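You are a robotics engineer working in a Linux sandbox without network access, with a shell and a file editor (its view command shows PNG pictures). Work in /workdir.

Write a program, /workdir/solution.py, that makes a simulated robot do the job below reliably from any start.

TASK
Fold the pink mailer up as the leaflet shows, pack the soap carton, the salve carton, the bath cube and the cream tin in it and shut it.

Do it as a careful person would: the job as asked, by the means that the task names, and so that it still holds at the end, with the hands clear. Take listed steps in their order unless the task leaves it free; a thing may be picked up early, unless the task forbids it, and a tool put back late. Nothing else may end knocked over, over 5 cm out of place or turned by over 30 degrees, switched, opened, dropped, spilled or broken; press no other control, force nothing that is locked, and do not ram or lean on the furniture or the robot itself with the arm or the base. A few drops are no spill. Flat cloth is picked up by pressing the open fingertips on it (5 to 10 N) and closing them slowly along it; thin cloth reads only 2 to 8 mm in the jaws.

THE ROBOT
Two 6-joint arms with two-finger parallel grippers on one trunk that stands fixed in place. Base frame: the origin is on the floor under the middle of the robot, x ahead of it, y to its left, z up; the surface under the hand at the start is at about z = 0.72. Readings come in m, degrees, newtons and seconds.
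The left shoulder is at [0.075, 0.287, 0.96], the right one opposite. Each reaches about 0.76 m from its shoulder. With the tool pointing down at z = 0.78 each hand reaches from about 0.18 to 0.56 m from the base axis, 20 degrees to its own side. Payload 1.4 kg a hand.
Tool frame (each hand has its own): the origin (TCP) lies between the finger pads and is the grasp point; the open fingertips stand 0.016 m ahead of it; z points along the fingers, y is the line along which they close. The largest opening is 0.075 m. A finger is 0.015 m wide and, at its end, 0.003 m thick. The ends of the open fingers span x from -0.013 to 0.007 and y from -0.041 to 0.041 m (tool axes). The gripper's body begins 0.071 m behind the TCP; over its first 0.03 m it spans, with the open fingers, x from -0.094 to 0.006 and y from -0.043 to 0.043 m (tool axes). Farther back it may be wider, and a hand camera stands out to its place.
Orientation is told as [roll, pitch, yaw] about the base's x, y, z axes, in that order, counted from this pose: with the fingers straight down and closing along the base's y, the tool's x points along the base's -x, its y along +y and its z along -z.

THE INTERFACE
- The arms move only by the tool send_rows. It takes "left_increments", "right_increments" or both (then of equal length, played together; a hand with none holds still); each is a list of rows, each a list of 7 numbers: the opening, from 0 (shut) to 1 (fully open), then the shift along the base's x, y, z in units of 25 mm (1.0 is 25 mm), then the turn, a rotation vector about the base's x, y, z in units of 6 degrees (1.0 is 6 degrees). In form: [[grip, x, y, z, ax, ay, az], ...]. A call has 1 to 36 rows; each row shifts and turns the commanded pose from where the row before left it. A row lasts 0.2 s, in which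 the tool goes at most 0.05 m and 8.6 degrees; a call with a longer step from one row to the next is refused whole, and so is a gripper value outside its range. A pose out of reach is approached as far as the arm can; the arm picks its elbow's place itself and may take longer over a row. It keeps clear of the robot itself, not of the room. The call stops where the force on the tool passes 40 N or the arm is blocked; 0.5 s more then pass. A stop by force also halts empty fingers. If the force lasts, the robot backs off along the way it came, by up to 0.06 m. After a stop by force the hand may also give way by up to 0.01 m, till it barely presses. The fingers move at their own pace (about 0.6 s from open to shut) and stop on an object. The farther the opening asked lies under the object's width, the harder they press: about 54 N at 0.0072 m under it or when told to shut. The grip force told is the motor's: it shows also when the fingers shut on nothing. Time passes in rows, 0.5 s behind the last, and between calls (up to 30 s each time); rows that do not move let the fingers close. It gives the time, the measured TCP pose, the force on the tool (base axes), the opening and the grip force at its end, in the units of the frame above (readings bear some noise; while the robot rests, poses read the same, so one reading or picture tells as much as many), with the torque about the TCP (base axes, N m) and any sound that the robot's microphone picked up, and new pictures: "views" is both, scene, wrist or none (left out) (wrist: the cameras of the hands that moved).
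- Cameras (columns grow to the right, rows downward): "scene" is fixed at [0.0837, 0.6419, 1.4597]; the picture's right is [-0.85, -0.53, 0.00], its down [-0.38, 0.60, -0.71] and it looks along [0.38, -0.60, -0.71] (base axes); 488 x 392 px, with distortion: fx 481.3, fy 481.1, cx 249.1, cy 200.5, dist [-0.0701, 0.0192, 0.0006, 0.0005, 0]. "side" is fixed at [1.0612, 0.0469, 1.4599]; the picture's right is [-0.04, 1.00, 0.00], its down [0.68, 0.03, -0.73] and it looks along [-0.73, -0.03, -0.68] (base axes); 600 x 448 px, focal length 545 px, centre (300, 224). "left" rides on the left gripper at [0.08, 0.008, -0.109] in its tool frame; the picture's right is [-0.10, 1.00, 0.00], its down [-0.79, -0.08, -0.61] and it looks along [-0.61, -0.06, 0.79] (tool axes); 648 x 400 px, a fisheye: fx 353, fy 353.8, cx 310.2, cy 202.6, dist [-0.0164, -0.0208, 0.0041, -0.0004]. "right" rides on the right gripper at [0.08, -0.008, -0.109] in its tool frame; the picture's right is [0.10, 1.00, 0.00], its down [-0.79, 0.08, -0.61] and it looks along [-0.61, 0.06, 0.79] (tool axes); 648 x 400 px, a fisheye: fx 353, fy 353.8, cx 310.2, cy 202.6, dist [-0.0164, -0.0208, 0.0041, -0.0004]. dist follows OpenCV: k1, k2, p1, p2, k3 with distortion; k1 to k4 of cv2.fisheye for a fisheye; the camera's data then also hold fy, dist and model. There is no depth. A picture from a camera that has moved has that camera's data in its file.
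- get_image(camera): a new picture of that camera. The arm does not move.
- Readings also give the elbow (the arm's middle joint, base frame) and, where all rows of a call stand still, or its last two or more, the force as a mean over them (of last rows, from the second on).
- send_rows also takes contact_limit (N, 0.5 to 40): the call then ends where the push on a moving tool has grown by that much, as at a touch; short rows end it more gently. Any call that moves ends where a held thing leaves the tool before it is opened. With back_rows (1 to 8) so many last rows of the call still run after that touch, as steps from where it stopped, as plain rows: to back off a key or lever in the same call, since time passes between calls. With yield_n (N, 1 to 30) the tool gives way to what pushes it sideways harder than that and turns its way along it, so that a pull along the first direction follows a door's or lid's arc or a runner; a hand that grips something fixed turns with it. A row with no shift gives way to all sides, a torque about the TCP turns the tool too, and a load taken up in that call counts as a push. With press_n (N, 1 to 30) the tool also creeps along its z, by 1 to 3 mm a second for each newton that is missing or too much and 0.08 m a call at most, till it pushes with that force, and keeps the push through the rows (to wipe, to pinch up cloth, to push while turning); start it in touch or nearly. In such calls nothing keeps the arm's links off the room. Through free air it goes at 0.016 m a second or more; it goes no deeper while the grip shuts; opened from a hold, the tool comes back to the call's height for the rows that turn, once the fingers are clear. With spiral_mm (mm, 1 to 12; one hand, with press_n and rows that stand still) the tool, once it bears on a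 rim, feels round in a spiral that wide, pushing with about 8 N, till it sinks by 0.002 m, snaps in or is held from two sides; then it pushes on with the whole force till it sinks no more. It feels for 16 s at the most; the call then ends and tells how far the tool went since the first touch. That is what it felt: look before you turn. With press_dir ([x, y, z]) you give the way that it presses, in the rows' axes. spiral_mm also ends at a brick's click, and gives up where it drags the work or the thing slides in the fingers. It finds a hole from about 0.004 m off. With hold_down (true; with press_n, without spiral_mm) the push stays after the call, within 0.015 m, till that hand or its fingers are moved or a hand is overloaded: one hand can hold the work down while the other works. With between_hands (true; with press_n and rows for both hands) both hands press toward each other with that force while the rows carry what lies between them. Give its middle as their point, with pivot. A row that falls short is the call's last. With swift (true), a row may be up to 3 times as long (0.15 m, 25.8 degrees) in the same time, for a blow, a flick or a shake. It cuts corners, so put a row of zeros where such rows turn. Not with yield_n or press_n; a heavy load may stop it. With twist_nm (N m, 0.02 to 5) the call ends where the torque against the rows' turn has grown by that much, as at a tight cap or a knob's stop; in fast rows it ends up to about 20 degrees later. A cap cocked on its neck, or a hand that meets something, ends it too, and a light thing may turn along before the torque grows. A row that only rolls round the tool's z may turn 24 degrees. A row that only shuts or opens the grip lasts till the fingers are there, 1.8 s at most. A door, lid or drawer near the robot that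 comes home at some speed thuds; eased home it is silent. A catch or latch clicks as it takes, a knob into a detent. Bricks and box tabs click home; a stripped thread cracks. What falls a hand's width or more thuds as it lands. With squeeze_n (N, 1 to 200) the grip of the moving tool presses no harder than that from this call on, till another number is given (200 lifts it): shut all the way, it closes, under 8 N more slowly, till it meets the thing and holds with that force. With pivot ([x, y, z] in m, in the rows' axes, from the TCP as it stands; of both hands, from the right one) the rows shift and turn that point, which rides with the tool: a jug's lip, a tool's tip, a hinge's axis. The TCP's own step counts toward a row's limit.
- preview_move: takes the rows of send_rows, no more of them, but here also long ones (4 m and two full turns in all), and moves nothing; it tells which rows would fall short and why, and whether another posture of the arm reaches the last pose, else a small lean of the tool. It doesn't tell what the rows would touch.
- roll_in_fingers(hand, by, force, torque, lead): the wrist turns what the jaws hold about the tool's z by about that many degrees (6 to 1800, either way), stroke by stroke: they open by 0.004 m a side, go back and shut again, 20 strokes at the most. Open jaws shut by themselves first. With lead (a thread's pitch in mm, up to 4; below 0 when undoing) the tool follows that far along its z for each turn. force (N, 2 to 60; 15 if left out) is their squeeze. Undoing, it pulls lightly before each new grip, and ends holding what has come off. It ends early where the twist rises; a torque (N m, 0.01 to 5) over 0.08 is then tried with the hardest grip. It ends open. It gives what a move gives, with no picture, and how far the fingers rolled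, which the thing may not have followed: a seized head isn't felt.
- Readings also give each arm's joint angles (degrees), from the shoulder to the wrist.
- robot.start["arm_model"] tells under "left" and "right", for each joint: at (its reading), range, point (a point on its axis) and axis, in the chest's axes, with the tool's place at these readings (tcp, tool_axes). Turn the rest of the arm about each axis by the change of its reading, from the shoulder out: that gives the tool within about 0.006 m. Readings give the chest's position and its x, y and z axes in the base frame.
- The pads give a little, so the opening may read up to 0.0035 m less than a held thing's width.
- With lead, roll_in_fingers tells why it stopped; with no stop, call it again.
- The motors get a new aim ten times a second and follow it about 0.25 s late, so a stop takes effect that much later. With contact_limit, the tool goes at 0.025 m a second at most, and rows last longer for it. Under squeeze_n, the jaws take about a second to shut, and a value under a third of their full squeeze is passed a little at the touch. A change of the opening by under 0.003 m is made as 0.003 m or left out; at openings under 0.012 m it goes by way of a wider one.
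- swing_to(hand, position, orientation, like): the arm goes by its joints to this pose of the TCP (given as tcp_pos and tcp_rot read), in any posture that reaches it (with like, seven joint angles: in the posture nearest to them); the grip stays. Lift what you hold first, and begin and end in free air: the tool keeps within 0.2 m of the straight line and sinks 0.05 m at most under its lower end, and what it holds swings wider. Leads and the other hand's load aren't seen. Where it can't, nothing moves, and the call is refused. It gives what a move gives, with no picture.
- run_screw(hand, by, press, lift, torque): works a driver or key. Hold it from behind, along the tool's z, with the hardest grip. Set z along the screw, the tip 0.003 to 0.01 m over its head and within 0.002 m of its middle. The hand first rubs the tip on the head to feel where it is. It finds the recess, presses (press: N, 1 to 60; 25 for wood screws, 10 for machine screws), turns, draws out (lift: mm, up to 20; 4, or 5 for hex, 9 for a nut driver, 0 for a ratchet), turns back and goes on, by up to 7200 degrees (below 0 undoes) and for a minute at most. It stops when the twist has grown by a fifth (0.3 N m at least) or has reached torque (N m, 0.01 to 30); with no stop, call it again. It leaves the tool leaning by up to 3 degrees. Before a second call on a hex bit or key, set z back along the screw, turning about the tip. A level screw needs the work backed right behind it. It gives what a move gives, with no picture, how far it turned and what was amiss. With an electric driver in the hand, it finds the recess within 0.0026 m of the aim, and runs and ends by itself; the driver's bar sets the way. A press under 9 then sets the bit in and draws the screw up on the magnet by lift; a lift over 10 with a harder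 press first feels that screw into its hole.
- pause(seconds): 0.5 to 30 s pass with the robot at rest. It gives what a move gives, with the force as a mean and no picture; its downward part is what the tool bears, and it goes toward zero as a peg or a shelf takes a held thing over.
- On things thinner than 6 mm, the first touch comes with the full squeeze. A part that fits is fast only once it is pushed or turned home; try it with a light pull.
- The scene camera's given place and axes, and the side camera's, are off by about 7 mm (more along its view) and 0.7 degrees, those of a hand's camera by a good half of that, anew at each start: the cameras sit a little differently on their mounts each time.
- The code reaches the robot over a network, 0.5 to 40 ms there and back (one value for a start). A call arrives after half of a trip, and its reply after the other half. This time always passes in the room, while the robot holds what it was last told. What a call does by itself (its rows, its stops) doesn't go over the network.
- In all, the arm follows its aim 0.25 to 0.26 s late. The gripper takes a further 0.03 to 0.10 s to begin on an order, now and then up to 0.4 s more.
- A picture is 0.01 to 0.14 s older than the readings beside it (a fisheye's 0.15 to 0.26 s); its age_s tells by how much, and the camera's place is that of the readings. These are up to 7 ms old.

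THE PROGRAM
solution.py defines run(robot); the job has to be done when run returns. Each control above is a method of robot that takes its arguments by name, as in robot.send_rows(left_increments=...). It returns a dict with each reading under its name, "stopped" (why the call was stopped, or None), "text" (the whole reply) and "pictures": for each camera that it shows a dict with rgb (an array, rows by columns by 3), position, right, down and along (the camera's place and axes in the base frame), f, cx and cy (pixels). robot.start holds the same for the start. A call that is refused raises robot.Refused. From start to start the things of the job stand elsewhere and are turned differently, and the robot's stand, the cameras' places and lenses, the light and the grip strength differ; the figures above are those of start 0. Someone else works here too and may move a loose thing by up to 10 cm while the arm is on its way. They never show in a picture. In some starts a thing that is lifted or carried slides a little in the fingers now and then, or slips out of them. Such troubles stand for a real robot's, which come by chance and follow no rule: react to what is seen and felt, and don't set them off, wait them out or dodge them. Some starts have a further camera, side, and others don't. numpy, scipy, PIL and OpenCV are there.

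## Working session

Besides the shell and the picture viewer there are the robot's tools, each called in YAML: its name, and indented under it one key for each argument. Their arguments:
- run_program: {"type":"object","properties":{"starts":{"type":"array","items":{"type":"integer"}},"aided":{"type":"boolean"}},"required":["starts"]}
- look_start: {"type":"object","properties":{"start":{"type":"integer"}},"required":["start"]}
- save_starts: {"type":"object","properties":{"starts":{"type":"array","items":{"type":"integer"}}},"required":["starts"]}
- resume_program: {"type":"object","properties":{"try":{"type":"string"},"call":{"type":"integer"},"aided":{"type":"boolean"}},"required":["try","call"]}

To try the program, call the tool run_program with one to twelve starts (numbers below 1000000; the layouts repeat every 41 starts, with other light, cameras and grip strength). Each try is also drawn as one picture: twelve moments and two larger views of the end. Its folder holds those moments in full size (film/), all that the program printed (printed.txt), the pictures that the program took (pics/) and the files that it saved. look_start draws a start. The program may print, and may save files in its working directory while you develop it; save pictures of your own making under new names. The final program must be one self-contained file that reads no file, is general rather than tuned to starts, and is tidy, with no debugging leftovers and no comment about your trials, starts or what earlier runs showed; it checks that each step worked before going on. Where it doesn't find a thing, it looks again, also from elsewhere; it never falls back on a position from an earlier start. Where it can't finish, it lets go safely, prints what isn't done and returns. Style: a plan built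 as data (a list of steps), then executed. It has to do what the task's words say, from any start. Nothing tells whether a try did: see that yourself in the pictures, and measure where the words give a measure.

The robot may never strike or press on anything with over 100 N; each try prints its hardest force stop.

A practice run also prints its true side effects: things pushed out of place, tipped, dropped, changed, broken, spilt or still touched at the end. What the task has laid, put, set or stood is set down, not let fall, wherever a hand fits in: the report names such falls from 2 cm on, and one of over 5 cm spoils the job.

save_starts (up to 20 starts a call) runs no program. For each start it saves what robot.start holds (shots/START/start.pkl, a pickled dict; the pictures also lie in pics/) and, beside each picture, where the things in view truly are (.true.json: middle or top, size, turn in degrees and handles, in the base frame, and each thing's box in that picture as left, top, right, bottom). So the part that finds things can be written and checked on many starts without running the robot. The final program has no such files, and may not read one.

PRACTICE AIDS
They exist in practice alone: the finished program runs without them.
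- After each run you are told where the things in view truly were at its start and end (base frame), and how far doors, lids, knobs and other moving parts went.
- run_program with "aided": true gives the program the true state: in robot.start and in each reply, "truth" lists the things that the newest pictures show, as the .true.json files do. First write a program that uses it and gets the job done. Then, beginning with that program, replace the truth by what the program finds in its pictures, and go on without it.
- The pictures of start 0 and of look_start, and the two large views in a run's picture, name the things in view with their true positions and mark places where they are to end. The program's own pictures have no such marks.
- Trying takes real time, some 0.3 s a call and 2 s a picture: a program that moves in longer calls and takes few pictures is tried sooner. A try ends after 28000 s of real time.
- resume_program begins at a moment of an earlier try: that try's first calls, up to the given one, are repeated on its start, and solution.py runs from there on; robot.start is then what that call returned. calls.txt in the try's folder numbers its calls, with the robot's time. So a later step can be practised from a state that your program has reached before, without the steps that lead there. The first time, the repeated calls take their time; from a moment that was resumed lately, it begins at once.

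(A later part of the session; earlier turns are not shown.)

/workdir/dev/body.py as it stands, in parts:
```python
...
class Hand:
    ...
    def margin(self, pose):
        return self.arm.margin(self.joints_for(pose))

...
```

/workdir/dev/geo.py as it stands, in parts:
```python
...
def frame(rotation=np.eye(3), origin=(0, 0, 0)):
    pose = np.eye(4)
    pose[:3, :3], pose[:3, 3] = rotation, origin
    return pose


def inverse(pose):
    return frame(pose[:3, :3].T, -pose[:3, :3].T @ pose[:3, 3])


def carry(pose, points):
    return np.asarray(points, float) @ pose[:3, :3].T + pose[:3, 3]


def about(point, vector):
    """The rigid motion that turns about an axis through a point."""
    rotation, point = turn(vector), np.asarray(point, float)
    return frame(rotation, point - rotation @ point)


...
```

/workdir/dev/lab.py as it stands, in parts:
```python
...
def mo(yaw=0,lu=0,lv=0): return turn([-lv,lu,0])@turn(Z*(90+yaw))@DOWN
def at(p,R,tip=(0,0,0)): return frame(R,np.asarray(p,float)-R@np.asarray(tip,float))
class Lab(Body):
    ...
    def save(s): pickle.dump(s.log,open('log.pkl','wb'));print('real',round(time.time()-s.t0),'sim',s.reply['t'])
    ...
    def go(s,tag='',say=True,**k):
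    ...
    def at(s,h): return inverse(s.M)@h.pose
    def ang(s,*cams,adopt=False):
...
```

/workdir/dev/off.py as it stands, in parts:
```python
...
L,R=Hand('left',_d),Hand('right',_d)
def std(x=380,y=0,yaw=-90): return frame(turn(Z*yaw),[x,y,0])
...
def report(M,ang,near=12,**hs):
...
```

View /workdir/start0/pics/000_side.png

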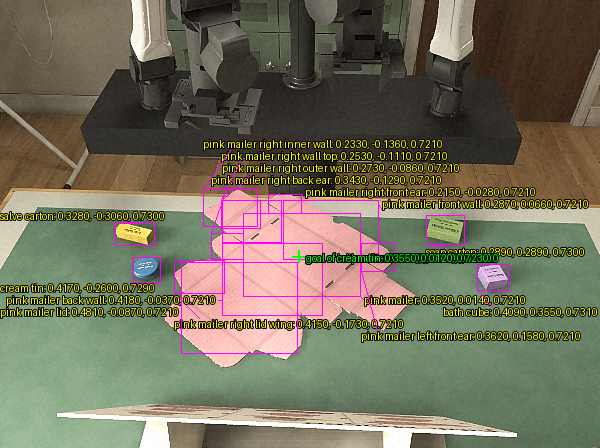

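```bash
cd /workdir; cat runs/026_start37/printed.txt | tail -30; cat shots/37/pics/*side*.true.json | head -c 5000; ls shots/37/pics; cat dev/fit0.py dev/cal0.py dev/cal1.py
```

```text
1  l [-90.6  34.  148.7] off [-0.6 -1.  -1.3] F [-2.2 -4.2 -1.5] w 0.0 r [129.8 -95.9 203.7] off [-0.2  0.3  1.2] F [-1.1  3.5  1.6] w 40.0
2 hold l [-17.3  33.8  -1.2] off [-2.3 -1.2 -4.2] F [ 1.7  1.2 26.4] w 0.0
pad7 5 [-117.9, 1.1] [-109.0, 1.4] | [-108.6, 2.8] 1.2 left at 1.2
pad18 5 [-118.4, 1.7] [-108.1, 2.1] | [-107.4, 7.1] 4.9 [-107.0, 10.4] 8.0 left at 0.2
pad4 8 [-118.4, 0.9] TROUBLE a move was stopped: None
real 60 sim 28.4
Traceback (most recent call last):
  File "solution.py", line 24, in run
    trial('pad4',mo(90,0,-4),70,(0,35,0),8,(8,13,16,19,24),gentle=True)
    ~~~~~^^^^^^^^^^^^^^^^^^^^^^^^^^^^^^^^^^^^^^^^^^^^^^^^^^^^^^^^^^^^^^
  File "solution.py", line 15, in trial
    B.go(right=[(at([u,e+2,1],O,tip),None,[0,N,-down]),(None,None,[0,N,-1.5])],say=False);print(f(),end=' | ');e1=f()[0]
    ~~~~^^^^^^^^^^^^^^^^^^^^^^^^^^^^^^^^^^^^^^^^^^^^^^^^^^^^^^^^^^^^^^^^^^^^^^^^^^^^^^^^^
  File "/workdir/dev/lab.py", line 35, in go
    try: r=s.move(paths,**k)
           ~~~~~~^^^^^^^^^^^
  File "/workdir/dev/body.py", line 187, in move
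    raise Trouble(f'a move was stopped: {reply["stopped"]}')
body.Trouble: a move was stopped: None
{"time_s": 0.0, "things": [{"name": "pink mailer", "centre": [0.366, -0.018, 0.721], "size": [0.196, 0.108, 0.003], "yaw": -85.0, "tilt": 0, "foot_top_z": [0.72, 0.723], "box": [267, 210, 375, 278]}, {"name": "soap carton", "centre": [0.311, 0.261, 0.73], "size": [0.062, 0.042, 0.02], "yaw": -88.0, "tilt": 0, "foot_top_z": [0.72, 0.74], "box": [423, 184, 459, 210]}, {"name": "pink mailer inside", "top": [0.37, -0.017, 0.723], "size": [0.152, 0.081], "yaw": -85.0}, {"name": "salve carton", "centre": [0.319, -0.34, 0.73], "size": [0.068, 0.022, 0.02], "yaw": -75.0, "tilt": 0, "foot_top_z": [0.72, 0.74], "box": [140, 235, 178, 261]}, {"name": "bath cube", "centre": [0.396, 0.298, 0.731], "size": [0.036, 0.036, 0.022], "yaw": -88.0, "tilt": 0, "foot_top_z": [0.72, 0.742], "box": [460, 214, 486, 237]}, {"name": "cream tin", "centre": [0.391, -0.326, 0.729], "size": [0.044, 0.044, 0.019], "yaw": -92.0, "tilt": 0, "foot_top_z": [0.72, 0.739], "box": [155, 266, 180, 290]}, {"name": "pink mailer left outer wall", "centre": [0.354, 0.109, 0.721], "moves": "turns", "axis": [1.0, 0.09, 0.0], "pivot": [0.357, 0.08, 0.721], "now": -0.0, "shut_open": [90.0, 0.0], "box": [356, 203, 402, 252]}, {"name": "pink mailer left wall top", "centre": [0.351, 0.141, 0.721], "moves": "turns", "axis": [1.0, 0.09, 0.0], "pivot": [0.351, 0.138, 0.721], "now": 0.0, "shut_open": [90.0, 0.0], "box": [383, 204, 404, 244]}, {"name": "pink mailer left front ear", "centre": [0.274, 0.092, 0.721], "handles": [[0.276, 0.111, 0.721]], "moves": "turns", "axis": [1.0, 0.09, 0.0], "pivot": [0.274, 0.069, 0.721], "now": -0.0, "shut_open": [90.0, 0.0], "box": [346, 189, 375, 210]}, {"name": "pink mailer right inner wall",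 "centre": [0.384, -0.209, 0.721], "handles": [[0.386, -0.229, 0.721]], "moves": "turns", "axis": [-1.0, -0.09, 0.0], "pivot": [0.382, -0.18, 0.721], "now": 0.0, "shut_open": [90.0, 0.0], "box": [210, 242, 249, 291]}, {"name": "pink mailer right wall top", "centre": [0.381, -0.177, 0.721], "moves": "turns", "axis": [-1.0, -0.09, 0.0], "pivot": [0.381, -0.173, 0.721], "now": 0.0, "shut_open": [90.0, 0.0], "box": [237, 241, 252, 285]}, {"name": "pink mailer left inner wall", "centre": [0.348, 0.173, 0.721], "handles": [[0.346, 0.194, 0.721]], "moves": "turns", "axis": [1.0, 0.09, 0.0], "pivot": [0.351, 0.144, 0.721], "now": 0.0, "shut_open": [90.0, 0.0], "box": [385, 199, 429, 243]}, {"name": "pink mailer right front ear", "centre": [0.296, -0.144, 0.721], "handles": [[0.302, -0.162, 0.721]], "moves": "turns", "axis": [-1.0, -0.09, 0.0], "pivot": [0.292, -0.12, 0.721], "now": -0.0, "shut_open": [90.0, 0.0], "box": [241, 211, 268, 237]}, {"name": "pink mailer right outer wall", "centre": [0.378, -0.145, 0.721], "moves": "turns", "axis": [-1.0, -0.09, 0.0], "pivot": [0.375, -0.116, 0.721], "now": -0.0, "shut_open": [90.0, 0.0], "box": [239, 233, 281, 286]}, {"name": "pink mailer left back ear", "centre": [0.436, 0.108, 0.721], "handles": [[0.431, 0.126, 0.721]], "moves": "turns", "axis": [1.0, 0.09, 0.0], "pivot": [0.44, 0.085, 0.721], "now": 0.0, "shut_open": [90.0, 0.0], "box": [374, 248, 404, 276]}, {"name": "pink mailer front wall", "centre": [0.284, -0.026, 0.721], "moves": "turns", "axis": [-0.09, 1.0, 0.0], "pivot": [0.312, -0.023, 0.721], "now": 0.0, "shut_open": [90.0, 0.0], "box": [262, 190, 355, 232]}]}000_left.json
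000_left.png
000_left.true.json
000_right.json
000_right.png
000_right.true.json
000_scene.json
000_scene.png
000_scene.true.json
000_side.json
000_side.png
000_side.true.json
from model import *
import pickle,glob,json
def load(s):
    d=pickle.load(open(f'/workdir/shots/{s}/start.pkl','rb'));T={}
    for f in glob.glob(f'/workdir/shots/{s}/pics/*.true.json'):
        for t in json.load(open(f))['things']: T[t['name']]=t
    return d,T
def mframe(T):
    m=T['pink mailer'];return frame(turn(Z*m['yaw']),[m['centre'][0]*1000,m['centre'][1]*1000,720])
def redness(rgb):
    f=rgb.astype(np.float32)
    return (f[...,0]-f[...,1])/(f[...,0]+f[...,1]+10)
def rect(p,C,ur=(-250,250),vr=(-140,290),z=CARD,res=0.5,img=None):
    U,V=np.meshgrid(np.arange(ur[0],ur[1],res),np.arange(vr[1],vr[0],-res))
    return sample(p['rgb'] if img is None else img,project(p,C,np.stack([U,V,0*U+z],-1)))
def silhouette(p,C,poses):
    m=np.zeros(p['rgb'].shape[:2],np.uint8)
    for i,l in FACES:
        cv2.fillPoly(m,[np.round(project(p,C,carry(poses[NAMES[i]],l))*16).astype(np.int32)],255,shift=4)
    return m
def fit_flat(p,C,reaches=(40,30,20,12,8,5,4,4)):
    poses=panel_poses({});f=p['rgb'].astype(np.float32)
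    red=redness(p['rgb']);diff=f[...,0]-f[...,1];val=f.max(-1)
    for reach in reaches:
        m=silhouette(p,C,poses)
        q=project(p,C,RIM);t=unit(project(p,C,RIM+RIM_ALONG)-q);n=np.c_[t[:,1],-t[:,0]]
        a=sample(m,(q+1.5*n)[None],128)[0];b=sample(m,(q-1.5*n)[None],128)[0]
        n[a>b]*=-1
        far=sample(m,(q+4*n)[None],128)[0]
        ok=(np.minimum(a,b)<60)&(np.maximum(a,b)>200)&(far<30)
        half=np.array([ (project(p,C,RIM*[1,1,0]+[0,0,CARD]-RIM*[0,0,1])-q)[i]@n[i] for i in range(0)])
        other=project(p,C,RIM*[1,1,-1]+[0,0,CARD]); ok&=((other-q)*n).sum(1)<=0
        idx=np.where(ok)[0];q=q[idx];n=n[idx]
        s=np.arange(-reach-3,reach+3.1,.5)
        pts=q[:,None]+s[None,:,None]*n[:,None]
        D=sample(diff,pts,np.nan);V=sample(val,pts,np.nan);Rr=sample(red,pts,np.nan)
        g=D[:,4:-8]-D[:,8:-4]
        good=(Rr[:,:-12]>.09)&(Rr[:,12:]<.04)&(V[:,12:]>70)&(V[:,:-12]>100)
        g=np.where(good,g,0);g=np.nan_to_num(g)
        j=(g/(1+(s[6:-6]/reach)**2)).argmax(1);r=np.arange(len(j));k=g[r,j]>15
        w=np.clip(j[:,None]+np.arange(-3,4),0,g.shape[1]-1);gw=np.maximum(g[r[:,None],w]-.5*g[r,j][:,None],0)
        off=(gw*s[6:-6][w]).sum(1)/(gw.sum(1)+1e-9)
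        idx=idx[k];n=n[k];tgt=q[k]+off[k,None]*n
        if len(idx)<30: return C,0,9
        for it in range(3):
            res=lambda x:((project(p,nudge(x)@C,RIM[idx])-tgt)*n).sum(1)
            r0=res(np.zeros(6));J=np.array([(res(e*.01)-r0)/.01 for e in np.eye(6)]).T
            W=1/(1+(r0/(reach/5))**2)
            H=J.T@(J*W[:,None])+np.diag([1e-3]*3+[.05]*3)*reach
            C=nudge(-np.linalg.solve(H,J.T@(W*r0)))@C
    return C,len(idx),float(np.median(abs(r0)))
if __name__=='__main__':
    acc=0;cnt=0
    for s in range(40):
        d,T=load(s);M=mframe(T)
        for c in ['left','right']:
            p=d['pictures'][c];C0=inverse(M)@camera_pose(p);C,n,e=fit_flat(p,C0)
            E=inverse(C0)@C
            if s<12: print(s,c,n,round(e,2),(M[:3,:3]@(C[:3,3]-C0[:3,3])).round(1),turn_of(M[:3,:3]@C[:3,:3]@C0[:3,:3].T@M[:3,:3].T).round(1))
            if n>150 and e<.6:
                im=rect(p,C,res=.3).astype(np.float32);w=cv2.erode((im.max(-1)>75).astype(np.uint8),np.ones((15,15)))[...,None]
                acc=acc+im*w;cnt=cnt+w.astype(int)
    im=(acc/np.maximum(cnt,1)).astype(np.uint8)[...,::-1].copy()
    np.save('/tmp/avg.npy',im)
    im=im[:,im.shape[1]//2-100:].copy()
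    for n,(_,_,_,o) in PANELS.items():
        o=np.array(o);cv2.polylines(im,[np.round(np.c_[(o[:,0]+30)/.3,(290-o[:,1])/.3]).astype(np.int32)],True,(255,0,0),1)
    cv2.imwrite('/tmp/a.png',im)
from rig import *
from fit0 import *
from scipy.optimize import least_squares
import sys,os
np.set_printoptions(precision=2,suppress=True,linewidth=170)
def data(run):
    if os.path.exists(run+'/fits.pkl'): return pickle.load(open(run+'/fits.pkl','rb'))
    L=pickle.load(open(run+'/log.pkl','rb'));M=mframe({t['name']:t for t in L[0]['truth']});D=[]
    for i,r in enumerate(L):
        for h,p in r['pictures'].items():
            if h in H and i:
                C0=inverse(M)@camera_pose(p);C,n,e=fit_flat(p,C0,(50,40,30,20,12,8,5,4,4))
                D.append(dict(h=h,T=tool_pose(r,h),q=np.array(r[h+'_joint angles']),qp=np.array(L[i-1][h+'_joint angles']),C0=camera_pose(p),C=M@C,n=n,e=e,cmd=r.get('cmd'),F=r[h+'_contact_force']))
    o=(L[0]['arm_model'],M,D);pickle.dump(o,open(run+'/fits.pkl','wb'));return o
def grav(A,q):
    T,P,ax=A.chain(q)
    ms=[(1,(P[1]+P[2])/2,1.47),(2,(P[2]+P[3])/2,.98),(3,P[3]*.5+.5*carry(T,A.centre),.47),(4,carry(T,A.centre),.4),(5,carry(T,[-44,0,-95]),.55),(5,carry(T,[60,0,-110]),.08)]
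    return np.array([sum(ax[j]@np.cross((p-P[j])/1000,[0,0,-9.81*m]) for k,p,m in ms if k>=j) for j in range(6)])
if __name__=='__main__':
  for run in sys.argv[1:]:
    am,M,D=data(run)
    for h in H:
        A=Arm(am[h],np.array([0,0,.96]));d=[x for x in D if x['h']==h and x['e']<.45 and x['n']>110]
        print(run,h,len(d))
        mount=inverse(d[0]['T'])@d[0]['C0']
        for x in d:
            x['j']=A.joints(x['T']);x['g']=grav(A,x['j']);x['s']=np.sign(x['j']-x['qp'][A.moving])
        def res(p,mode):
            o=[]
            for x in d:
                q=x['j']+p[:6]+(mode>0)*p[15:21]*x['g']+(mode>1)*p[21:27]*x['s']+(mode>2)*p[27:33]*np.tanh(x['g']/.1)
                T=A.chain(q)[0];Tt=M@nudge([p[12],p[13],0,0,0,p[14]])@inverse(M)@x['C']@inverse(mount@nudge(p[6:12]))
                o+=[*(Tt[:3,3]-T[:3,3]),*(3*turn_of(Tt[:3,:3]@T[:3,:3].T))]
            return np.r_[o,p[:6]*.2,p[6:9]*.25,p[9:12]*2,p[12:15]*2,p[15:]*.3]
        for mode in range(4):
            s=least_squares(res,np.zeros(33),args=(mode,),loss='soft_l1');r=s.fun[:6*len(d)].reshape(-1,6)
            print(mode,np.sqrt((r**2).mean(0))/[1,1,1,3,3,3],'off',s.x[:6],'cam',s.x[6:12],s.x[12:15]);
            if mode>1:print('    ',s.x[15:21],s.x[21:27],s.x[27:])
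from cal0 import *
out={}
for run in sys.argv[1:]:
    am,M,D=data(run)
    for h in H:
        A=Arm(am[h],np.array([0,0,.96]));d=[x for x in D if x['h']==h and x['e']<.45 and x['n']>110]
        mount=inverse(d[0]['T'])@d[0]['C0']
        for x in d:
            x['j']=A.joints(x['T']);x['g']=grav(A,x['j']);x['s']=np.sign(x['j']-x['qp'][A.moving])
        def res(p,mode):
            o=[]
            for x in d:
                q=x['j']+p[:6]*[0,1,1,1,1,1]+(mode>0)*p[18:24]*x['g']+(mode>1)*p[24:30]*x['s']
                B=frame(origin=A.points[0]);T=B@nudge(p[12:18])@inverse(B)@A.chain(q)[0];Tt=x['C']@inverse(mount@nudge(p[6:12]))
                o+=[*(Tt[:3,3]-T[:3,3]),*(3*turn_of(Tt[:3,:3]@T[:3,:3].T))]
            return np.r_[o,p[:6]*.3,p[6:9]*.3,p[9:12]*2,p[12:15]*.15,p[15:18]*.5,p[18:24]*[1,5,5,1,1,1],p[24:]*2]
        print(run,h)
        for mode in (0,2):
            s=least_squares(res,np.zeros(30),args=(mode,),loss='soft_l1');r=s.fun[:6*len(d)].reshape(-1,6)
            print(mode,np.sqrt((r**2).mean(0))/[1,1,1,3,3,3],'off',s.x[1:6],'cam',s.x[6:12],s.x[12:18]);
            if mode>1:print('    ',s.x[18:24],s.x[24:])
            if mode==0: out[run[-2:],h]=s.x[:18]
        print('   track err by joint rms',np.sqrt(np.mean([(x['j']-A.joints(x['cmd']))**2 for x in d],0)),'xyz',np.sqrt(np.mean([(x['T']-x['cmd'])[:3,3]**2 for x in d],0)),np.mean([(x['T']-x['cmd'])[:3,3] for x in d],0))
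pickle.dump(out,open('cal.pkl','wb'))
```

```bash
cd /workdir; cat dev/mont.py; cat > solution.py <<'E'
import sys; sys.path.insert(0,'/workdir/dev')
from lab import *
def run(robot):
    B=Lab(robot);L,R=B.left,B.right
    O=mo(0,14,0);w=44;tip=(0,-w/2,0)
    HO=mo(-90,-14,0)
    B.go(right=[(at([230,0,150],O,tip),w)],left=[(at([-70,0,150],HO),60)])
    B.go('hold',left=[at([-50,0,20],HO),at([-50,0,3],HO),(None,None,[0,0,-18])],speed=15)
    e=219.7;N=4.5
    f=lambda:print(B.n,carry(B.at(R),tip).round(1),R.felt,end=' ')
    B.go(right=[at([e+7,0,15],O,tip),at([e+4,0,6],O,tip),(at([e+4,0,1],O,tip),None,[0,0,-3])],say=False,speed=12);f()
    B.go(right=[(at([e-1,0,1],O,tip),None,[-N,0,-3]),(None,None,[-N,0,-1.5])],say=False);f();print()
    for u,z,n,lean in ((e-1.5,10,N,14),(e-3,20,3,20),(e-7,30,1,30),(e-18,30,0,40),(e-28,28,0,40)):
        B.go(right=[(at([u,0,z],mo(0,lean,0),tip),None,[-n,0,0])],say=False,speed=5);f();B.ang('right')
    O=mo(0,40,0)
    B.go('pinch',right=[(at([e-28,0,28],O,(0,-12,0)),24),(at([e-28,0,32],O,(0,-1.5,0)),3),(None,0)],speed=3,wait=3);B.ang('right','side')
    B.go('off',left=[(None,None,[0,0,0]),at([-60,0,150],HO)])
    B.go('lift',right=[at([e-28,0,70],O,(0,-1.5,0))],speed=10);B.ang('side','scene')
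    B.go('move',right=[frame(origin=(0,50,0))@about([0,0,0],Z*-15)@at([e-28,0,45],O,(0,-1.5,0))],speed=10);B.ang('side','scene')
    B.save()
E
```

```text
import sys,cv2,numpy as np
def mont(files,out,cols,scale=1.0,labels=None):
    ims=[]
    for i,f in enumerate(files):
        im=cv2.imread(f) if isinstance(f,str) else f
        im=cv2.resize(im,None,fx=scale,fy=scale,interpolation=cv2.INTER_AREA if scale<1 else cv2.INTER_CUBIC)
        l=labels[i] if labels else (f.replace('/pics','')[-28:] if isinstance(f,str) else '')
        cv2.putText(im,l,(3,12),0,0.4,(0,255,255),1)
        ims.append(im)
    h=max(i.shape[0] for i in ims);w=max(i.shape[1] for i in ims)
    R=(len(ims)+cols-1)//cols
    M=np.zeros((R*h,cols*w,3),np.uint8)
    for k,i in enumerate(ims): M[k//cols*h:k//cols*h+i.shape[0],k%cols*w:k%cols*w+i.shape[1]]=i
    cv2.imwrite(out,M)
if __name__=='__main__':
    mont(sys.argv[4:],sys.argv[1],int(sys.argv[2]),float(sys.argv[3]))
```

run_program:
  starts: [37]
  aided: true

```text
start 37: the program ran to its end; ended at 27 s after 24 calls; force stops 0; side effects: none; picture: runs/027_start37/film.png
truly, at the start (base frame, m): pink mailer middle [0.366, -0.018, 0.721], turned -85.0 degrees; soap carton middle [0.311, 0.261, 0.73], turned -88.0 degrees; pink mailer inside top [0.37, -0.017, 0.723], turned -85.0 degrees; salve carton middle [0.319, -0.34, 0.73], turned -75.0 degrees; bath cube middle [0.396, 0.298, 0.731], turned -88.0 degrees; cream tin middle [0.391, -0.326, 0.729], turned -92.0 degrees; pink mailer left outer wall middle [0.354, 0.109, 0.721], turned to -0.0 degrees (shut 90.0, open 0.0); pink mailer left wall top middle [0.351, 0.141, 0.721], turned to 0.0 degrees (shut 90.0, open 0.0); pink mailer left front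 ear middle [0.274, 0.092, 0.721], turned to -0.0 degrees (shut 90.0, open 0.0); pink mailer right inner wall middle [0.384, -0.209, 0.721], turned to 0.0 degrees (shut 90.0, open 0.0); pink mailer right wall top middle [0.381, -0.177, 0.721], turned to 0.0 degrees (shut 90.0, open 0.0); pink mailer left inner wall middle [0.348, 0.173, 0.721], turned to 0.0 degrees (shut 90.0, open 0.0); pink mailer right front ear middle [0.296, -0.144, 0.721], turned to -0.0 degrees (shut 90.0, open 0.0); pink mailer right outer wall middle [0.378, -0.145, 0.721], turned to -0.0 degrees (shut 90.0, open 0.0); pink mailer left back ear middle [0.436, 0.108, 0.721], turned to 0.0 degrees (shut 90.0, open 0.0); pink mailer front wall middle [0.284, -0.026, 0.721], turned to 0.0 degrees (shut 90.0, open 0.0)
truly, at the end (base frame, m): pink mailer middle [0.366, -0.018, 0.722], turned -85.0 degrees; soap carton middle [0.311, 0.261, 0.73], turned -88.0 degrees; pink mailer inside top [0.37, -0.017, 0.723], turned -85.0 degrees; salve carton middle [0.319, -0.34, 0.73], turned -75.0 degrees; bath cube middle [0.396, 0.298, 0.731], turned -88.0 degrees; cream tin middle [0.391, -0.326, 0.729], turned -92.0 degrees; pink mailer right inner wall middle [0.384, -0.208, 0.722], turned to 0.7 degrees (shut 90.0, open 0.0); pink mailer right wall top middle [0.381, -0.177, 0.722], turned to 0.5 degrees (shut 90.0, open 0.0); pink mailer right outer wall middle [0.378, -0.145, 0.722], turned to 0.0 degrees (shut 90.0, open 0.0); pink mailer right front ear middle [0.296, -0.143, 0.722], turned to 0.0 degrees (shut 90.0, open 0.0); pink mailer right back ear middle [0.459, -0.128, 0.722], turned to 0.0 degrees (shut 90.0, open 0.0); pink mailer left outer wall middle [0.354, 0.109, 0.722], turned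 to 0.0 degrees (shut 90.0, open 0.0); pink mailer left wall top middle [0.351, 0.141, 0.722], turned to -0.0 degrees (shut 90.0, open 0.0); pink mailer left front ear middle [0.274, 0.093, 0.722], turned to 0.0 degrees (shut 90.0, open 0.0); pink mailer left back ear middle [0.436, 0.108, 0.722], turned to 0.0 degrees (shut 90.0, open 0.0); pink mailer front wall middle [0.284, -0.025, 0.722], turned to 0.0 degrees (shut 90.0, open 0.0)
truly, parts that move: pink mailer left outer wall turns from 90 (shut) to 0 (open) degrees: -0 at the start, -0 to -0 on the way, 0 at the end; pink mailer left wall top turns from 90 (shut) to 0 (open) degrees: 0 at the start, 0 to 0 on the way, -0 at the end; pink mailer left front ear turns from 90 (shut) to 0 (open) degrees: -0 at the start, -0 to -0 on the way, 0 at the end; pink mailer right inner wall turns from 90 (shut) to 0 (open) degrees: 0 at the start, 0 to 3.1 on the way, 0.7 at the end; pink mailer right wall top turns from 90 (shut) to 0 (open) degrees: 0 at the start, 0 to 3.5 on the way, 0.5 at the end; pink mailer left inner wall turns from 90 (shut) to 0 (open) degrees: 0 at the start, 0 to 0 on the way, 0 at the end; pink mailer right front ear turns from 90 (shut) to 0 (open) degrees: -0 at the start, -0 to -0 on the way, 0 at the end; pink mailer right outer wall turns from 90 (shut) to 0 (open) degrees: -0 at the start, -0 to 5.1 on the way, 0 at the end
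1  l [-70.8  -0.7 148.3] off [-0.8 -0.7 -1.7] F [-0.4  0.   0.2] w 60.1 r [208.5  -1.1 153.4] off [-0.2 -1.1 -2. ] F [-0.5  0.1  0.6] w 43.9
2 hold l [-53.5  -2.    0.7] off [-3.5 -2.  -2.3] F [ 1.   0.7 20.4] w 59.9
3 [224.2  -1.8   0.5] [-1.  -0.9  7.6] 4 [215.9  -1.8   1. ] [ 0.6 -4.2  2.8] 
5 [215.6  -1.8   8.7] [ 0.5 -4.5 -1.9]     6 at [0. 0.] 0 z0.721 t0 {'Rinner': 1.0, 'Rwall top': 1.3, 'Router': 2.3}
7 [215.1  -1.7  18.8] [-0.4 -2.7 -1.7]     8 at [0. 0.] 0 z0.721 t0 {'Rinner': 3.1, 'Rwall top': 3.5, 'Router': 5.1}
9 [208.2  -2.3  29.3] [-2.4  0.6  0.9]     10 at [0. 0.] 0 z0.721 t0 {}
11 [201.1  -1.9  28.4] [-3.   0.   0.8]     12 at [0. 0.] 0 z0.721 t0 {}
13 [191.3  -0.3  27.5] [ 0.9 -1.2 -1.1]     14 at [0. 0.] 0 z0.721 t0 {}
15 pinch r [190.4  -0.7  31.7] off [-0.2 -0.7 -1.3] F [-1.1 -1.7  0.7] w 0.0
    17 at [0. 0.] 0 z0.721 t0 {}
18 off l [-61.2  -0.6 148.7] off [-1.2 -0.6 -1.3] F [ 2.9  1.3 -1. ] w 60.1
19 lift r [191.1  -0.5  69.9] off [ 0.6 -0.5 -1.1] F [-0.   0.9 -1.4] w 0.0
    21 at [0. 0.] 0 z0.722 t0 {}
22 move r [183.2  -0.3  45.7] off [-0.8 -1.  -0.3] F [ 0.4  2.5 -1.3] w 0.0
    24 at [0. 0.] 0 z0.722 t0 {}
real 57 sim 26.7
```

```bash
cd /workdir; cat > solution.py <<'E'
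import sys; sys.path.insert(0,'/workdir/dev')
from lab import *
def run(robot):
    B=Lab(robot,resume=('027_start37',2));L,R=B.left,B.right
    O=mo(0,10,0);w=44;tip=(0,-w/2,0)
    HO=mo(-90,-14,0)
    e=219.7;N=3.5
    f=lambda:print(B.n,carry(B.at(R),tip).round(1),R.felt,end=' ')
    def touch(O):
        B.go(right=[(None,None,[0,0,0]),at([e+7,0,12],O,tip),at([e+4,0,5],O,tip),(at([e+4,0,1],O,tip),None,[0,0,-3])],say=False,speed=12);f()
        B.go(right=[(at([e-1,0,1],O,tip),None,[-N,0,-3]),(None,None,[-N,0,-1.5])],say=False);f();print()
    touch(O)
    B.go(right=[(at([e-1.5,0,12],O,tip),None,[-N,0,0]),at([e-1,0,7],O,tip)],say=False,speed=5);f();B.ang('right')
    B.go(right=[(None,None,[-N/2,0,0]),(None,None,[0,0,0]),at([e+6,0,7],O,tip)],say=False,speed=2);f();B.ang('right')
    O=mo(0,20,0);touch(O)
    for u,z,n in ((e-2,15,N),(e-6,30,2),(e-14,45,1),(e-25,58,0)):
        B.go(right=[(at([u,0,z],O,tip),None,[-n,0,0])],say=False,speed=5);f();B.ang('right')
    O=mo(0,45,0)
    B.go(right=[at([e+6,0,30],mo(0,20,0),tip),at([e+8,0,4],O,tip)],say=False,speed=10);f();B.ang('right')
    B.go(right=[at([e-32,0,4],O,tip)],say=False,speed=6);f();B.ang('right','side')
    B.go('pinch',right=[(at([e-32,0,25],O,(0,-12,0)),24),(at([e-32,0,32],O,(0,-1.5,0)),3),(None,0)],speed=3,wait=3);B.ang('right','side')
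    B.go('off',left=[(None,None,[0,0,0]),at([-60,0,150],HO)])
    B.go('lift',right=[at([e-32,0,70],O,(0,-1.5,0))],speed=10);B.ang('side','scene')
    B.go('move',right=[frame(origin=(0,50,0))@about([0,0,0],Z*-15)@at([e-32,0,45],O,(0,-1.5,0))],speed=10);B.ang('side','scene')
    B.save()
E
```

```text
(no output)
```

resume_program:
  try: "027_start37"
  call: 2
  aided: true

```text
start 37: the program ran to its end; ended at 42 s after 31 calls; force stops 0; side effects: parcel right inner is still touched; picture: runs/028_start37/film.png
truly, at the start (base frame, m): pink mailer middle [0.366, -0.018, 0.721], turned -85.0 degrees; soap carton middle [0.311, 0.261, 0.73], turned -88.0 degrees; pink mailer inside top [0.37, -0.017, 0.723], turned -85.0 degrees; salve carton middle [0.319, -0.34, 0.73], turned -75.0 degrees; bath cube middle [0.396, 0.298, 0.731], turned -88.0 degrees; cream tin middle [0.391, -0.326, 0.729], turned -92.0 degrees; pink mailer left outer wall middle [0.354, 0.109, 0.721], turned to -0.0 degrees (shut 90.0, open 0.0); pink mailer left wall top middle [0.351, 0.141, 0.721], turned to 0.0 degrees (shut 90.0, open 0.0); pink mailer left front ear middle [0.274, 0.092, 0.721], turned to -0.0 degrees (shut 90.0, open 0.0); pink mailer right inner wall middle [0.384, -0.209, 0.721], turned to 0.0 degrees (shut 90.0, open 0.0); pink mailer right wall top middle [0.381, -0.177, 0.721], turned to 0.0 degrees (shut 90.0, open 0.0); pink mailer left inner wall middle [0.348, 0.173, 0.721], turned to 0.0 degrees (shut 90.0, open 0.0); pink mailer right front ear middle [0.296, -0.144, 0.721], turned to -0.0 degrees (shut 90.0, open 0.0); pink mailer right outer wall middle [0.378, -0.145, 0.721], turned to -0.0 degrees (shut 90.0,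 open 0.0); pink mailer left back ear middle [0.436, 0.108, 0.721], turned to 0.0 degrees (shut 90.0, open 0.0); pink mailer front wall middle [0.284, -0.026, 0.721], turned to 0.0 degrees (shut 90.0, open 0.0)
truly, at the end (base frame, m): pink mailer middle [0.403, -0.003, 0.722], turned -96.0 degrees; soap carton middle [0.311, 0.261, 0.73], turned -88.0 degrees; pink mailer inside top [0.407, -0.004, 0.723], turned -96.0 degrees; salve carton middle [0.319, -0.34, 0.73], turned -75.0 degrees; bath cube middle [0.396, 0.298, 0.731], turned -88.0 degrees; cream tin middle [0.391, -0.326, 0.729], turned -92.0 degrees; pink mailer right inner wall middle [0.382, -0.185, 0.755], turned to 21.1 degrees (shut 90.0, open 0.0); pink mailer right wall top middle [0.385, -0.161, 0.735], turned to 8.8 degrees (shut 90.0, open 0.0); pink mailer right outer wall middle [0.388, -0.129, 0.728], turned to 12.0 degrees (shut 90.0, open 0.0); pink mailer right back ear middle [0.47, -0.13, 0.722], turned to 0.0 degrees (shut 90.0, open 0.0); pink mailer right front ear middle [0.308, -0.112, 0.722], turned to 0.0 degrees (shut 90.0, open 0.0); pink mailer front wall middle [0.32, 0.006, 0.722], turned to 0.0 degrees (shut 90.0, open 0.0); pink mailer left front ear middle [0.335, 0.124, 0.722], turned to 1.0 degrees (shut 90.0, open 0.0); pink mailer left outer wall middle [0.417, 0.123, 0.722], turned to 0.8 degrees (shut 90.0, open 0.0); pink mailer right lid wing middle [0.554, -0.129, 0.722], turned to 0.0 degrees (shut 90.0, open 0.0); pink mailer left wall top middle [0.421, 0.156, 0.723], turned to 0.8 degrees (shut 90.0, open 0.0)
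truly, parts that move: pink mailer left outer wall turns from 90 (shut) to 0 (open) degrees: -0 at the start, -0 to 2.3 on the way, 0.8 at the end; pink mailer left wall top turns from 90 (shut) to 0 (open) degrees: 0 at the start, 0 to 0.8 on the way, 0.8 at the end; pink mailer left front ear turns from 90 (shut) to 0 (open) degrees: -0 at the start, -0 to 1 on the way, 1 at the end; pink mailer right inner wall turns from 90 (shut) to 0 (open) degrees: 0 at the start, 0 to 25.1 on the way, 21.1 at the end; pink mailer right wall top turns from 90 (shut) to 0 (open) degrees: 0 at the start, 0 to 14.3 on the way, 8.8 at the end; pink mailer left inner wall turns from 90 (shut) to 0 (open) degrees: 0 at the start, 0 to 0 on the way, 0 at the end; pink mailer right front ear turns from 90 (shut) to 0 (open) degrees: -0 at the start, -0 to -0 on the way, 0 at the end; pink mailer right outer wall turns from 90 (shut) to 0 (open) degrees: -0 at the start, -0 to 18.9 on the way, 12 at the end
3 [225.4  -1.7   0.1] [-2.7 -0.8  5. ] 4 [223.4  -1.3   0.4] [-0.5 -4.3  5.9] 
5 [216.9  -1.7   6.2] [-0.3 -2.3  1.6]     6 at [0. 0.] 0 z0.721 t0 {'Rinner': 1.1, 'Rwall top': 1.4, 'Router': 1.4}
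7 [227.1  -2.3   4.7] [-1.2 -0.5  0.2]     8 at [0. 0.] 0 z0.721 t0 {'Rinner': 1.1, 'Rwall top': 1.3}
9 [224.3  -0.6   0.5] [-1.8 -0.8  7.8] 10 [215.4   0.4   1.3] [ 1.5 -4.1 -0.1] 
11 [214.8   0.2  13.6] [-0.4 -2.7 -1. ]     12 at [0. 0.] 0 z0.721 t0 {'Rinner': 2.4, 'Rwall top': 2.8, 'Router': 4.8}
13 [212.1   1.   29.2] [ 1.9 -2.5 -0.9]     14 at [0. 0.] 0 z0.721 t0 {'Rinner': 5.5, 'Rwall top': 6.2, 'Router': 9.1}
15 [207.3   0.7  42.5] [ 1.3 -2.2 -1.7]     16 at [0. 0.] 0 z0.721 t0 {'Rinner': 7.8, 'Rwall top': 8.7, 'Router': 13.5}
17 [201.5   1.2  54.8] [ 1.  -2.1 -1.1]     18 at [0. 0.] 0 z0.721 t0 {'Rinner': 9.0, 'Rwall top': 10.0, 'Router': 18.9}
19 [228.1  -0.5   2.9] [-2.8  1.5  1.6]     20 at [0. 0.] 0 z0.721 t0 {'Router': 2.7}
21 [207.6   1.3   2.6] [ 0.6 -8.4  3. ]     23 at [0. 0.] 0 z0.721 t0 {'Router': 5.0}
24 pinch r [191.8   2.2  32.8] off [ 5.1  2.2 -0.3] F [-0.5 -2.4  2.2] w 3.5
    26 at [-3.   0.3] 1 z0.721 t0 {'Rinner': 24.7, 'Rwall top': 14.3, 'Router': 1.2}
27 off l [-60.4   0.1 149.8] off [-0.4  0.1 -0.2] F [ 2.3  1.5 -0.5] w 60.1
28 lift r [189.    0.   69.2] off [ 2.4  0.  -1.9] F [ 0.8  2.6 -1.7] w 2.9
    30 at [-1.2 -1.9] 1 z0.732 t4 {'Rinner': 20.0, 'Rwall top': 8.2, 'Router': 11.4, 'Louter': 2.3}
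31 move r [179.8  -0.1  45.7] off [-0.5 -1.8 -0.3] F [ 0.4  2.8 -1.7] w 3.1
    33 at [-11.7  38.2] -11 z0.722 t0 {'Rinner': 21.1, 'Rwall top': 8.8, 'Router': 12.0, 'Lfront ear': 1.0}
real 92 sim 42.2
```

```bash
cd /workdir; cat > solution.py <<'E'
import sys; sys.path.insert(0,'/workdir/dev')
from lab import *
def run(robot):
    B=Lab(robot,resume=('028_start37',33));L,R=B.left,B.right
    G=inverse(B.M)@R.goal
    B.go(right=[(None,30),G@frame(origin=(0,0,-40)),at([200,0,150],mo(0,10,0))],speed=10,say=False)
    B.ang('side',adopt=True)
    O=mo(90,0,-7);w=40;tip=(0,w/2,0)
    HO=mo(-90,-14,20)
    B.go(right=[(at([130,-116,170],O,tip),w)],left=[(at([-90,35,150],HO),0)],say=False)
    B.go('hold',left=[at([-15,35,20],HO),at([-15,35,3],HO),(None,None,[0,0,-24])],speed=15)
    e=-112;N=5;u=45
    f=lambda:print(B.n,carry(B.at(R),tip).round(1),R.felt,end=' ')
    def touch(O):
        B.go(right=[(None,None,[0,0,0]),at([u,e-7,12],O,tip),at([u,e-4,5],O,tip),(at([u,e-4,1],O,tip),None,[0,0,-3])],say=False,speed=12);f()
        B.go(right=[(at([u,e+2,1],O,tip),None,[0,N,-3]),(None,None,[0,N,-1.5])],say=False);f();print()
    touch(O)
    B.go(right=[(at([u,e+2,5],O,tip),None,[0,N,0])],say=False,speed=3);f();B.ang('right')
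    B.go(right=[(None,None,[0,n,0]) for n in np.linspace(N,0,4)]+[at([u,e-7,5],O,tip)],say=False,speed=2);f();B.ang('right')
    O=mo(90,0,-16);touch(O)
    def arc(a,r=58): return [u,-54-r*math.cos(math.radians(a)),1.5+r*math.sin(math.radians(a))]
    for a,r,n in ((10,56,N),(20,56,N),(35,56,3),(50,55,2)):
        B.go(right=[(at(arc(a,r),O,tip),None,[0,n,0])],say=False,speed=5);f();B.ang('right')
    B.save()
E
```

```text
(no output)
```

resume_program:
  try: "028_start37"
  call: 33
  aided: true

```text
start 37: the program crashed; ended at 46 s after 2 calls; force stops 0; side effects: none; picture: runs/029_start37/film.png
truly, at the start (base frame, m): pink mailer middle [0.366, -0.018, 0.721], turned -85.0 degrees; soap carton middle [0.311, 0.261, 0.73], turned -88.0 degrees; pink mailer inside top [0.37, -0.017, 0.723], turned -85.0 degrees; salve carton middle [0.319, -0.34, 0.73], turned -75.0 degrees; bath cube middle [0.396, 0.298, 0.731], turned -88.0 degrees; cream tin middle [0.391, -0.326, 0.729], turned -92.0 degrees; pink mailer left outer wall middle [0.354, 0.109, 0.721], turned to -0.0 degrees (shut 90.0, open 0.0); pink mailer left wall top middle [0.351, 0.141, 0.721], turned to 0.0 degrees (shut 90.0, open 0.0); pink mailer left front ear middle [0.274, 0.092, 0.721], turned to -0.0 degrees (shut 90.0, open 0.0); pink mailer right inner wall middle [0.384, -0.209, 0.721], turned to 0.0 degrees (shut 90.0, open 0.0); pink mailer right wall top middle [0.381, -0.177, 0.721], turned to 0.0 degrees (shut 90.0, open 0.0); pink mailer left inner wall middle [0.348, 0.173, 0.721], turned to 0.0 degrees (shut 90.0, open 0.0); pink mailer right front ear middle [0.296, -0.144, 0.721], turned to -0.0 degrees (shut 90.0, open 0.0); pink mailer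 right outer wall middle [0.378, -0.145, 0.721], turned to -0.0 degrees (shut 90.0, open 0.0); pink mailer left back ear middle [0.436, 0.108, 0.721], turned to 0.0 degrees (shut 90.0, open 0.0); pink mailer front wall middle [0.284, -0.026, 0.721], turned to 0.0 degrees (shut 90.0, open 0.0)
truly, at the end (base frame, m): pink mailer middle [0.402, 0.001, 0.722], turned -97.0 degrees; soap carton middle [0.311, 0.261, 0.73], turned -88.0 degrees; pink mailer inside top [0.406, 0.0, 0.723], turned -97.0 degrees; salve carton middle [0.319, -0.34, 0.73], turned -75.0 degrees; bath cube middle [0.396, 0.298, 0.731], turned -88.0 degrees; cream tin middle [0.391, -0.326, 0.729], turned -92.0 degrees; pink mailer right inner wall middle [0.378, -0.188, 0.735], turned to 11.3 degrees (shut 90.0, open 0.0); pink mailer right wall top middle [0.382, -0.158, 0.726], turned to 1.0 degrees (shut 90.0, open 0.0); pink mailer front wall middle [0.32, 0.011, 0.722], turned to 0.0 degrees (shut 90.0, open 0.0); pink mailer right outer wall middle [0.386, -0.126, 0.724], turned to 4.3 degrees (shut 90.0, open 0.0); pink mailer left front ear middle [0.335, 0.128, 0.722], turned to 1.0 degrees (shut 90.0, open 0.0); pink mailer left outer wall middle [0.417, 0.127, 0.722], turned to 0.7 degrees (shut 90.0, open 0.0); pink mailer right back ear middle [0.468, -0.127, 0.722], turned to 0.0 degrees (shut 90.0, open 0.0); pink mailer left wall top middle [0.421, 0.159, 0.722], turned to 0.8 degrees (shut 90.0, open 0.0); pink mailer right front ear middle [0.306, -0.107, 0.722], turned to 0.0 degrees (shut 90.0, open 0.0); pink mailer back wall middle [0.484, -0.01, 0.722], turned to 0.0 degrees (shut 90.0, open 0.0)
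truly, parts that move: pink mailer left outer wall turns from 90 (shut) to 0 (open) degrees: -0 at the start, -0 to 2.3 on the way, 0.7 at the end; pink mailer left wall top turns from 90 (shut) to 0 (open) degrees: 0 at the start, 0 to 0.8 on the way, 0.8 at the end; pink mailer left front ear turns from 90 (shut) to 0 (open) degrees: -0 at the start, -0 to 1 on the way, 1 at the end; pink mailer right inner wall turns from 90 (shut) to 0 (open) degrees: 0 at the start, 0 to 25.1 on the way, 11.3 at the end; pink mailer right wall top turns from 90 (shut) to 0 (open) degrees: 0 at the start, 0 to 14.3 on the way, 1 at the end; pink mailer left inner wall turns from 90 (shut) to 0 (open) degrees: 0 at the start, 0 to 0 on the way, 0 at the end; pink mailer right front ear turns from 90 (shut) to 0 (open) degrees: -0 at the start, -0 to -0 on the way, 0 at the end; pink mailer right outer wall turns from 90 (shut) to 0 (open) degrees: -0 at the start, -0 to 18.9 on the way, 4.3 at the end
    35 at [-15.8  37.5] -12 z0.722 t0 {'Rinner': 11.3, 'Rwall top': 1.0, 'Router': 4.3, 'Lfront ear': 1.0}
TROUBLE the left hand cannot reach [431.  78. 150.]
real 5 sim 45.7
Traceback (most recent call last):
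  File "solution.py", line 10, in run
    B.go(right=[(at([130,-116,170],O,tip),w)],left=[(at([-90,35,150],HO),0)],say=False)
    ~~~~^^^^^^^^^^^^^^^^^^^^^^^^^^^^^^^^^^^^^^^^^^^^^^^^^^^^^^^^^^^^^^^^^^^^^^^^^^^^^^^
  File "/workdir/dev/lab.py", line 35, in go
    try: r=s.move(paths,**k)
           ~~~~~~^^^^^^^^^^^
  File "/workdir/dev/body.py", line 168, in move
    self.check(steps)
    ~~~~~~~~~~^^^^^^^
  File "/workdir/dev/body.py", line 158, in check
    raise Trouble(f'the {hand.name} hand cannot reach {pose[:3, 3].round()}')
body.Trouble: the left hand cannot reach [431.  78. 150.]
```

```bash
cd /workdir/dev; cat > /tmp/t.py <<'E'
from off import *
print(L.arm.limits.T, L.arm.lengths, L.arm.centre, L.arm.zero)
for lv in (-45,-30,-15,0,10,20,30):
  print('lv',lv)
  for yaw,lu in((-90,-14),(0,0),(0,-40)):
    o=[]
    for z in (3,80,160):
        xs=[x for x in range(150,760,10) if L.margin(at([x,20,z],std()[:3,:3]@mo(yaw,lu,lv)))>3]
        o.append((z,min(xs),max(xs)) if xs else None)
    print('   ',yaw,lu,o)
E
python3 /tmp/t.py 2>&1 || PYTHONPATH=. python3 /tmp/t.py
```

```text
Traceback (most recent call last):
  File "/tmp/t.py", line 1, in <module>
    from off import *
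ModuleNotFoundError: No module named 'off'Traceback (most recent call last):
  File "/tmp/t.py", line 1, in <module>
    from off import *
  File "/workdir/dev/off.py", line 2, in <module>
    from lab import *
  File "/workdir/dev/lab.py", line 2, in <module>
    from body import *
  File "/workdir/dev/body.py", line 1, in <module>
    from kin import *
  File "/workdir/dev/kin.py", line 1, in <module>
    from geo import *
  File "/workdir/dev/geo.py", line 2, in <module>
    import cv2
ModuleNotFoundError: No module named 'cv2'
```

```bash
cd /workdir/dev; echo $PYTHONPATH; python3 - < /tmp/t.py
```

```text
[[-148.  -88.    2.  -88.    2. -118.]
 [ 173.  118.  175.   88.  178.  118.]] [np.float64(263.9809462821134), np.float64(252.19335835822483), np.float64(73.93274068137148)] [ -44.     0.  -166.4] [  0.   -0.   13.8 -13.8  90.    0. ]
lv -45
    -90 -14 [(3, 150, 700), (80, 150, 700), (160, 150, 690)]
    0 0 [(3, 150, 660), (80, 150, 660), (160, 150, 640)]
    0 -40 [(3, 330, 710), (80, 230, 710), (160, 150, 710)]
lv -30
    -90 -14 [(3, 150, 650), (80, 150, 640), (160, 150, 620)]
    0 0 [(3, 150, 600), (80, 150, 590), (160, 150, 570)]
    0 -40 [(3, 160, 660), (80, 160, 660), (160, 150, 650)]
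lv -15
    -90 -14 [(3, 150, 590), (80, 150, 580), (160, 150, 550)]
    0 0 [(3, 150, 530), (80, 150, 520), (160, 150, 500)]
    0 -40 [(3, 150, 600), (80, 150, 600), (160, 150, 590)]
lv 0
    -90 -14 [(3, 150, 520), (80, 150, 510), (160, 150, 480)]
    0 0 [(3, 150, 470), (80, 150, 450), (160, 150, 420)]
    0 -40 [(3, 150, 540), (80, 150, 540), (160, 150, 520)]
lv 10
    -90 -14 [(3, 150, 480), (80, 150, 470), (160, 150, 430)]
    0 0 [(3, 150, 420), (80, 150, 410), (160, 150, 360)]
    0 -40 [(3, 150, 490), (80, 150, 490), (160, 150, 480)]
lv 20
    -90 -14 [(3, 150, 430), (80, 150, 410), (160, 150, 370)]
    0 0 [(3, 150, 380), (80, 150, 360), (160, 150, 300)]
    0 -40 [(3, 150, 450), (80, 150, 450), (160, 150, 430)]
lv 30
    -90 -14 [(3, 150, 380), (80, 150, 360), (160, 150, 300)]
    0 0 [(3, 150, 330), (80, 150, 300), (160, 150, 240)]
    0 -40 [(3, 150, 410), (80, 150, 410), (160, 150, 380)]
```

```bash
cd /workdir/dev; cat > /tmp/t.py <<'E'
from off import *
def arc(a,r=58,u=45): return [u,-54-r*math.cos(math.radians(a)),1.5+r*math.sin(math.radians(a))]
for x in (380,420):
 M=std(x)
 for name,H in (('y0',at([-15,38,3],mo(0,-18,0))),('y-45',at([-15,38,3],mo(-45,-18,0))),('y-90',at([-25,38,3],mo(-90,-22,5)))):
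  print(x,name)
  for a,r,lv in ((0,58,-7),(0,58,-18),(50,56,-18),(90,48,-18),(120,48,-18),(150,48,-18),(172,48,-18)):
    print('  ',a,report(M,{'front':a},left=(H,0),right=(at(arc(a,r,50),mo(90,10,lv),(0,15,0)),30)))
E
python3 - < /tmp/t.py
```

```text
380 y0
   0 l m54 z24 bar203 bottom:-1 back:7 | r m51 z24 bar112 front:-2 | hands 26
   0 l m54 z24 bar203 bottom:-1 back:7 | r m43 z21 bar80 front:-2 | hands 32
   50 l m54 z24 bar203 bottom:-1 back:7 | r m48 z64 bar114 front:-1 | hands 19
   90 l m54 z24 bar203 bottom:-1 back:7 | r m54 z69 bar150 front:-1 | hands 17
   120 l m54 z24 bar203 bottom:-1 back:7 | r m58 z63 bar169 front:-1 | hands 17
   150 l m54 z24 bar203 bottom:-1 back:7 | r m60 z45 bar175 front:-1 | hands 8
   172 l m54 z24 bar203 bottom:-1 back:7 | r m61 z28 bar173 bottom:3 front:-1 | hands 3
380 y-45
   0 l m53 z23 bar234 bottom:-1 back:9 | r m51 z24 bar112 front:-2 | hands 40
   0 l m53 z23 bar234 bottom:-1 back:9 | r m43 z21 bar80 front:-2 | hands 57
   50 l m53 z23 bar234 bottom:-1 back:9 | r m48 z64 bar114 front:-1 | hands 50
   90 l m53 z23 bar234 bottom:-1 back:9 | r m54 z69 bar150 front:-1 | hands 25
   120 l m53 z23 bar234 bottom:-1 back:9 | r m58 z63 bar169 front:-1 | hands 7
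   150 l m53 z23 bar234 bottom:-1 back:9 | r m60 z45 bar175 front:-1 | hands 3
   172 l m53 z23 bar234 bottom:-1 back:9 | r m61 z28 bar173 bottom:3 front:-1 | hands 3
380 y-90
   0 l m54 z23 bar247 bottom:-1 back:11 | r m51 z24 bar112 front:-2 | hands 34
   0 l m54 z23 bar247 bottom:-1 back:11 | r m43 z21 bar80 front:-2 | hands 51
   50 l m54 z23 bar247 bottom:-1 back:11 | r m48 z64 bar114 front:-1 | hands 33
   90 l m54 z23 bar247 bottom:-1 back:11 | r m54 z69 bar150 front:-1 | hands 6
   120 l m54 z23 bar247 bottom:-1 back:11 | r m58 z63 bar169 front:-1 | hands 4
   150 l m54 z23 bar247 bottom:-1 back:11 | r m60 z45 bar175 front:-1 | hands -8
   172 l m54 z23 bar247 bottom:-1 back:11 | r m61 z28 bar173 bottom:3 front:-1 | hands -17
420 y0
   0 l m43 z24 bar243 bottom:-1 back:7 | r m58 z24 bar152 front:-2 | hands 26
   0 l m43 z24 bar243 bottom:-1 back:7 | r m49 z21 bar113 front:-2 | hands 32
   50 l m43 z24 bar243 bottom:-1 back:7 | r m54 z64 bar152 front:-1 | hands 19
   90 l m43 z24 bar243 bottom:-1 back:7 | r m61 z69 bar185 front:-1 | hands 17
   120 l m43 z24 bar243 bottom:-1 back:7 | r m66 z63 bar202 front:-1 | hands 17
   150 l m43 z24 bar243 bottom:-1 back:7 | r m68 z45 bar206 front:-1 | hands 8
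   172 l m43 z24 bar243 bottom:-1 back:7 | r m67 z28 bar202 bottom:3 front:-1 | hands 3
420 y-45
   0 l m41 z23 bar274 bottom:-1 back:9 | r m58 z24 bar152 front:-2 | hands 40
   0 l m41 z23 bar274 bottom:-1 back:9 | r m49 z21 bar113 front:-2 | hands 57
   50 l m41 z23 bar274 bottom:-1 back:9 | r m54 z64 bar152 front:-1 | hands 50
   90 l m41 z23 bar274 bottom:-1 back:9 | r m61 z69 bar185 front:-1 | hands 25
   120 l m41 z23 bar274 bottom:-1 back:9 | r m66 z63 bar202 front:-1 | hands 7
   150 l m41 z23 bar274 bottom:-1 back:9 | r m68 z45 bar206 front:-1 | hands 3
   172 l m41 z23 bar274 bottom:-1 back:9 | r m67 z28 bar202 bottom:3 front:-1 | hands 3
420 y-90
   0 l m46 z23 bar273 bottom:-1 back:11 | r m58 z24 bar152 front:-2 | hands 34
   0 l m46 z23 bar273 bottom:-1 back:11 | r m49 z21 bar113 front:-2 | hands 51
   50 l m46 z23 bar273 bottom:-1 back:11 | r m54 z64 bar152 front:-1 | hands 33
   90 l m46 z23 bar273 bottom:-1 back:11 | r m61 z69 bar185 front:-1 | hands 6
   120 l m46 z23 bar273 bottom:-1 back:11 | r m66 z63 bar202 front:-1 | hands 4
   150 l m46 z23 bar273 bottom:-1 back:11 | r m68 z45 bar206 front:-1 | hands -8
   172 l m46 z23 bar273 bottom:-1 back:11 | r m67 z28 bar202 bottom:3 front:-1 | hands -17
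```

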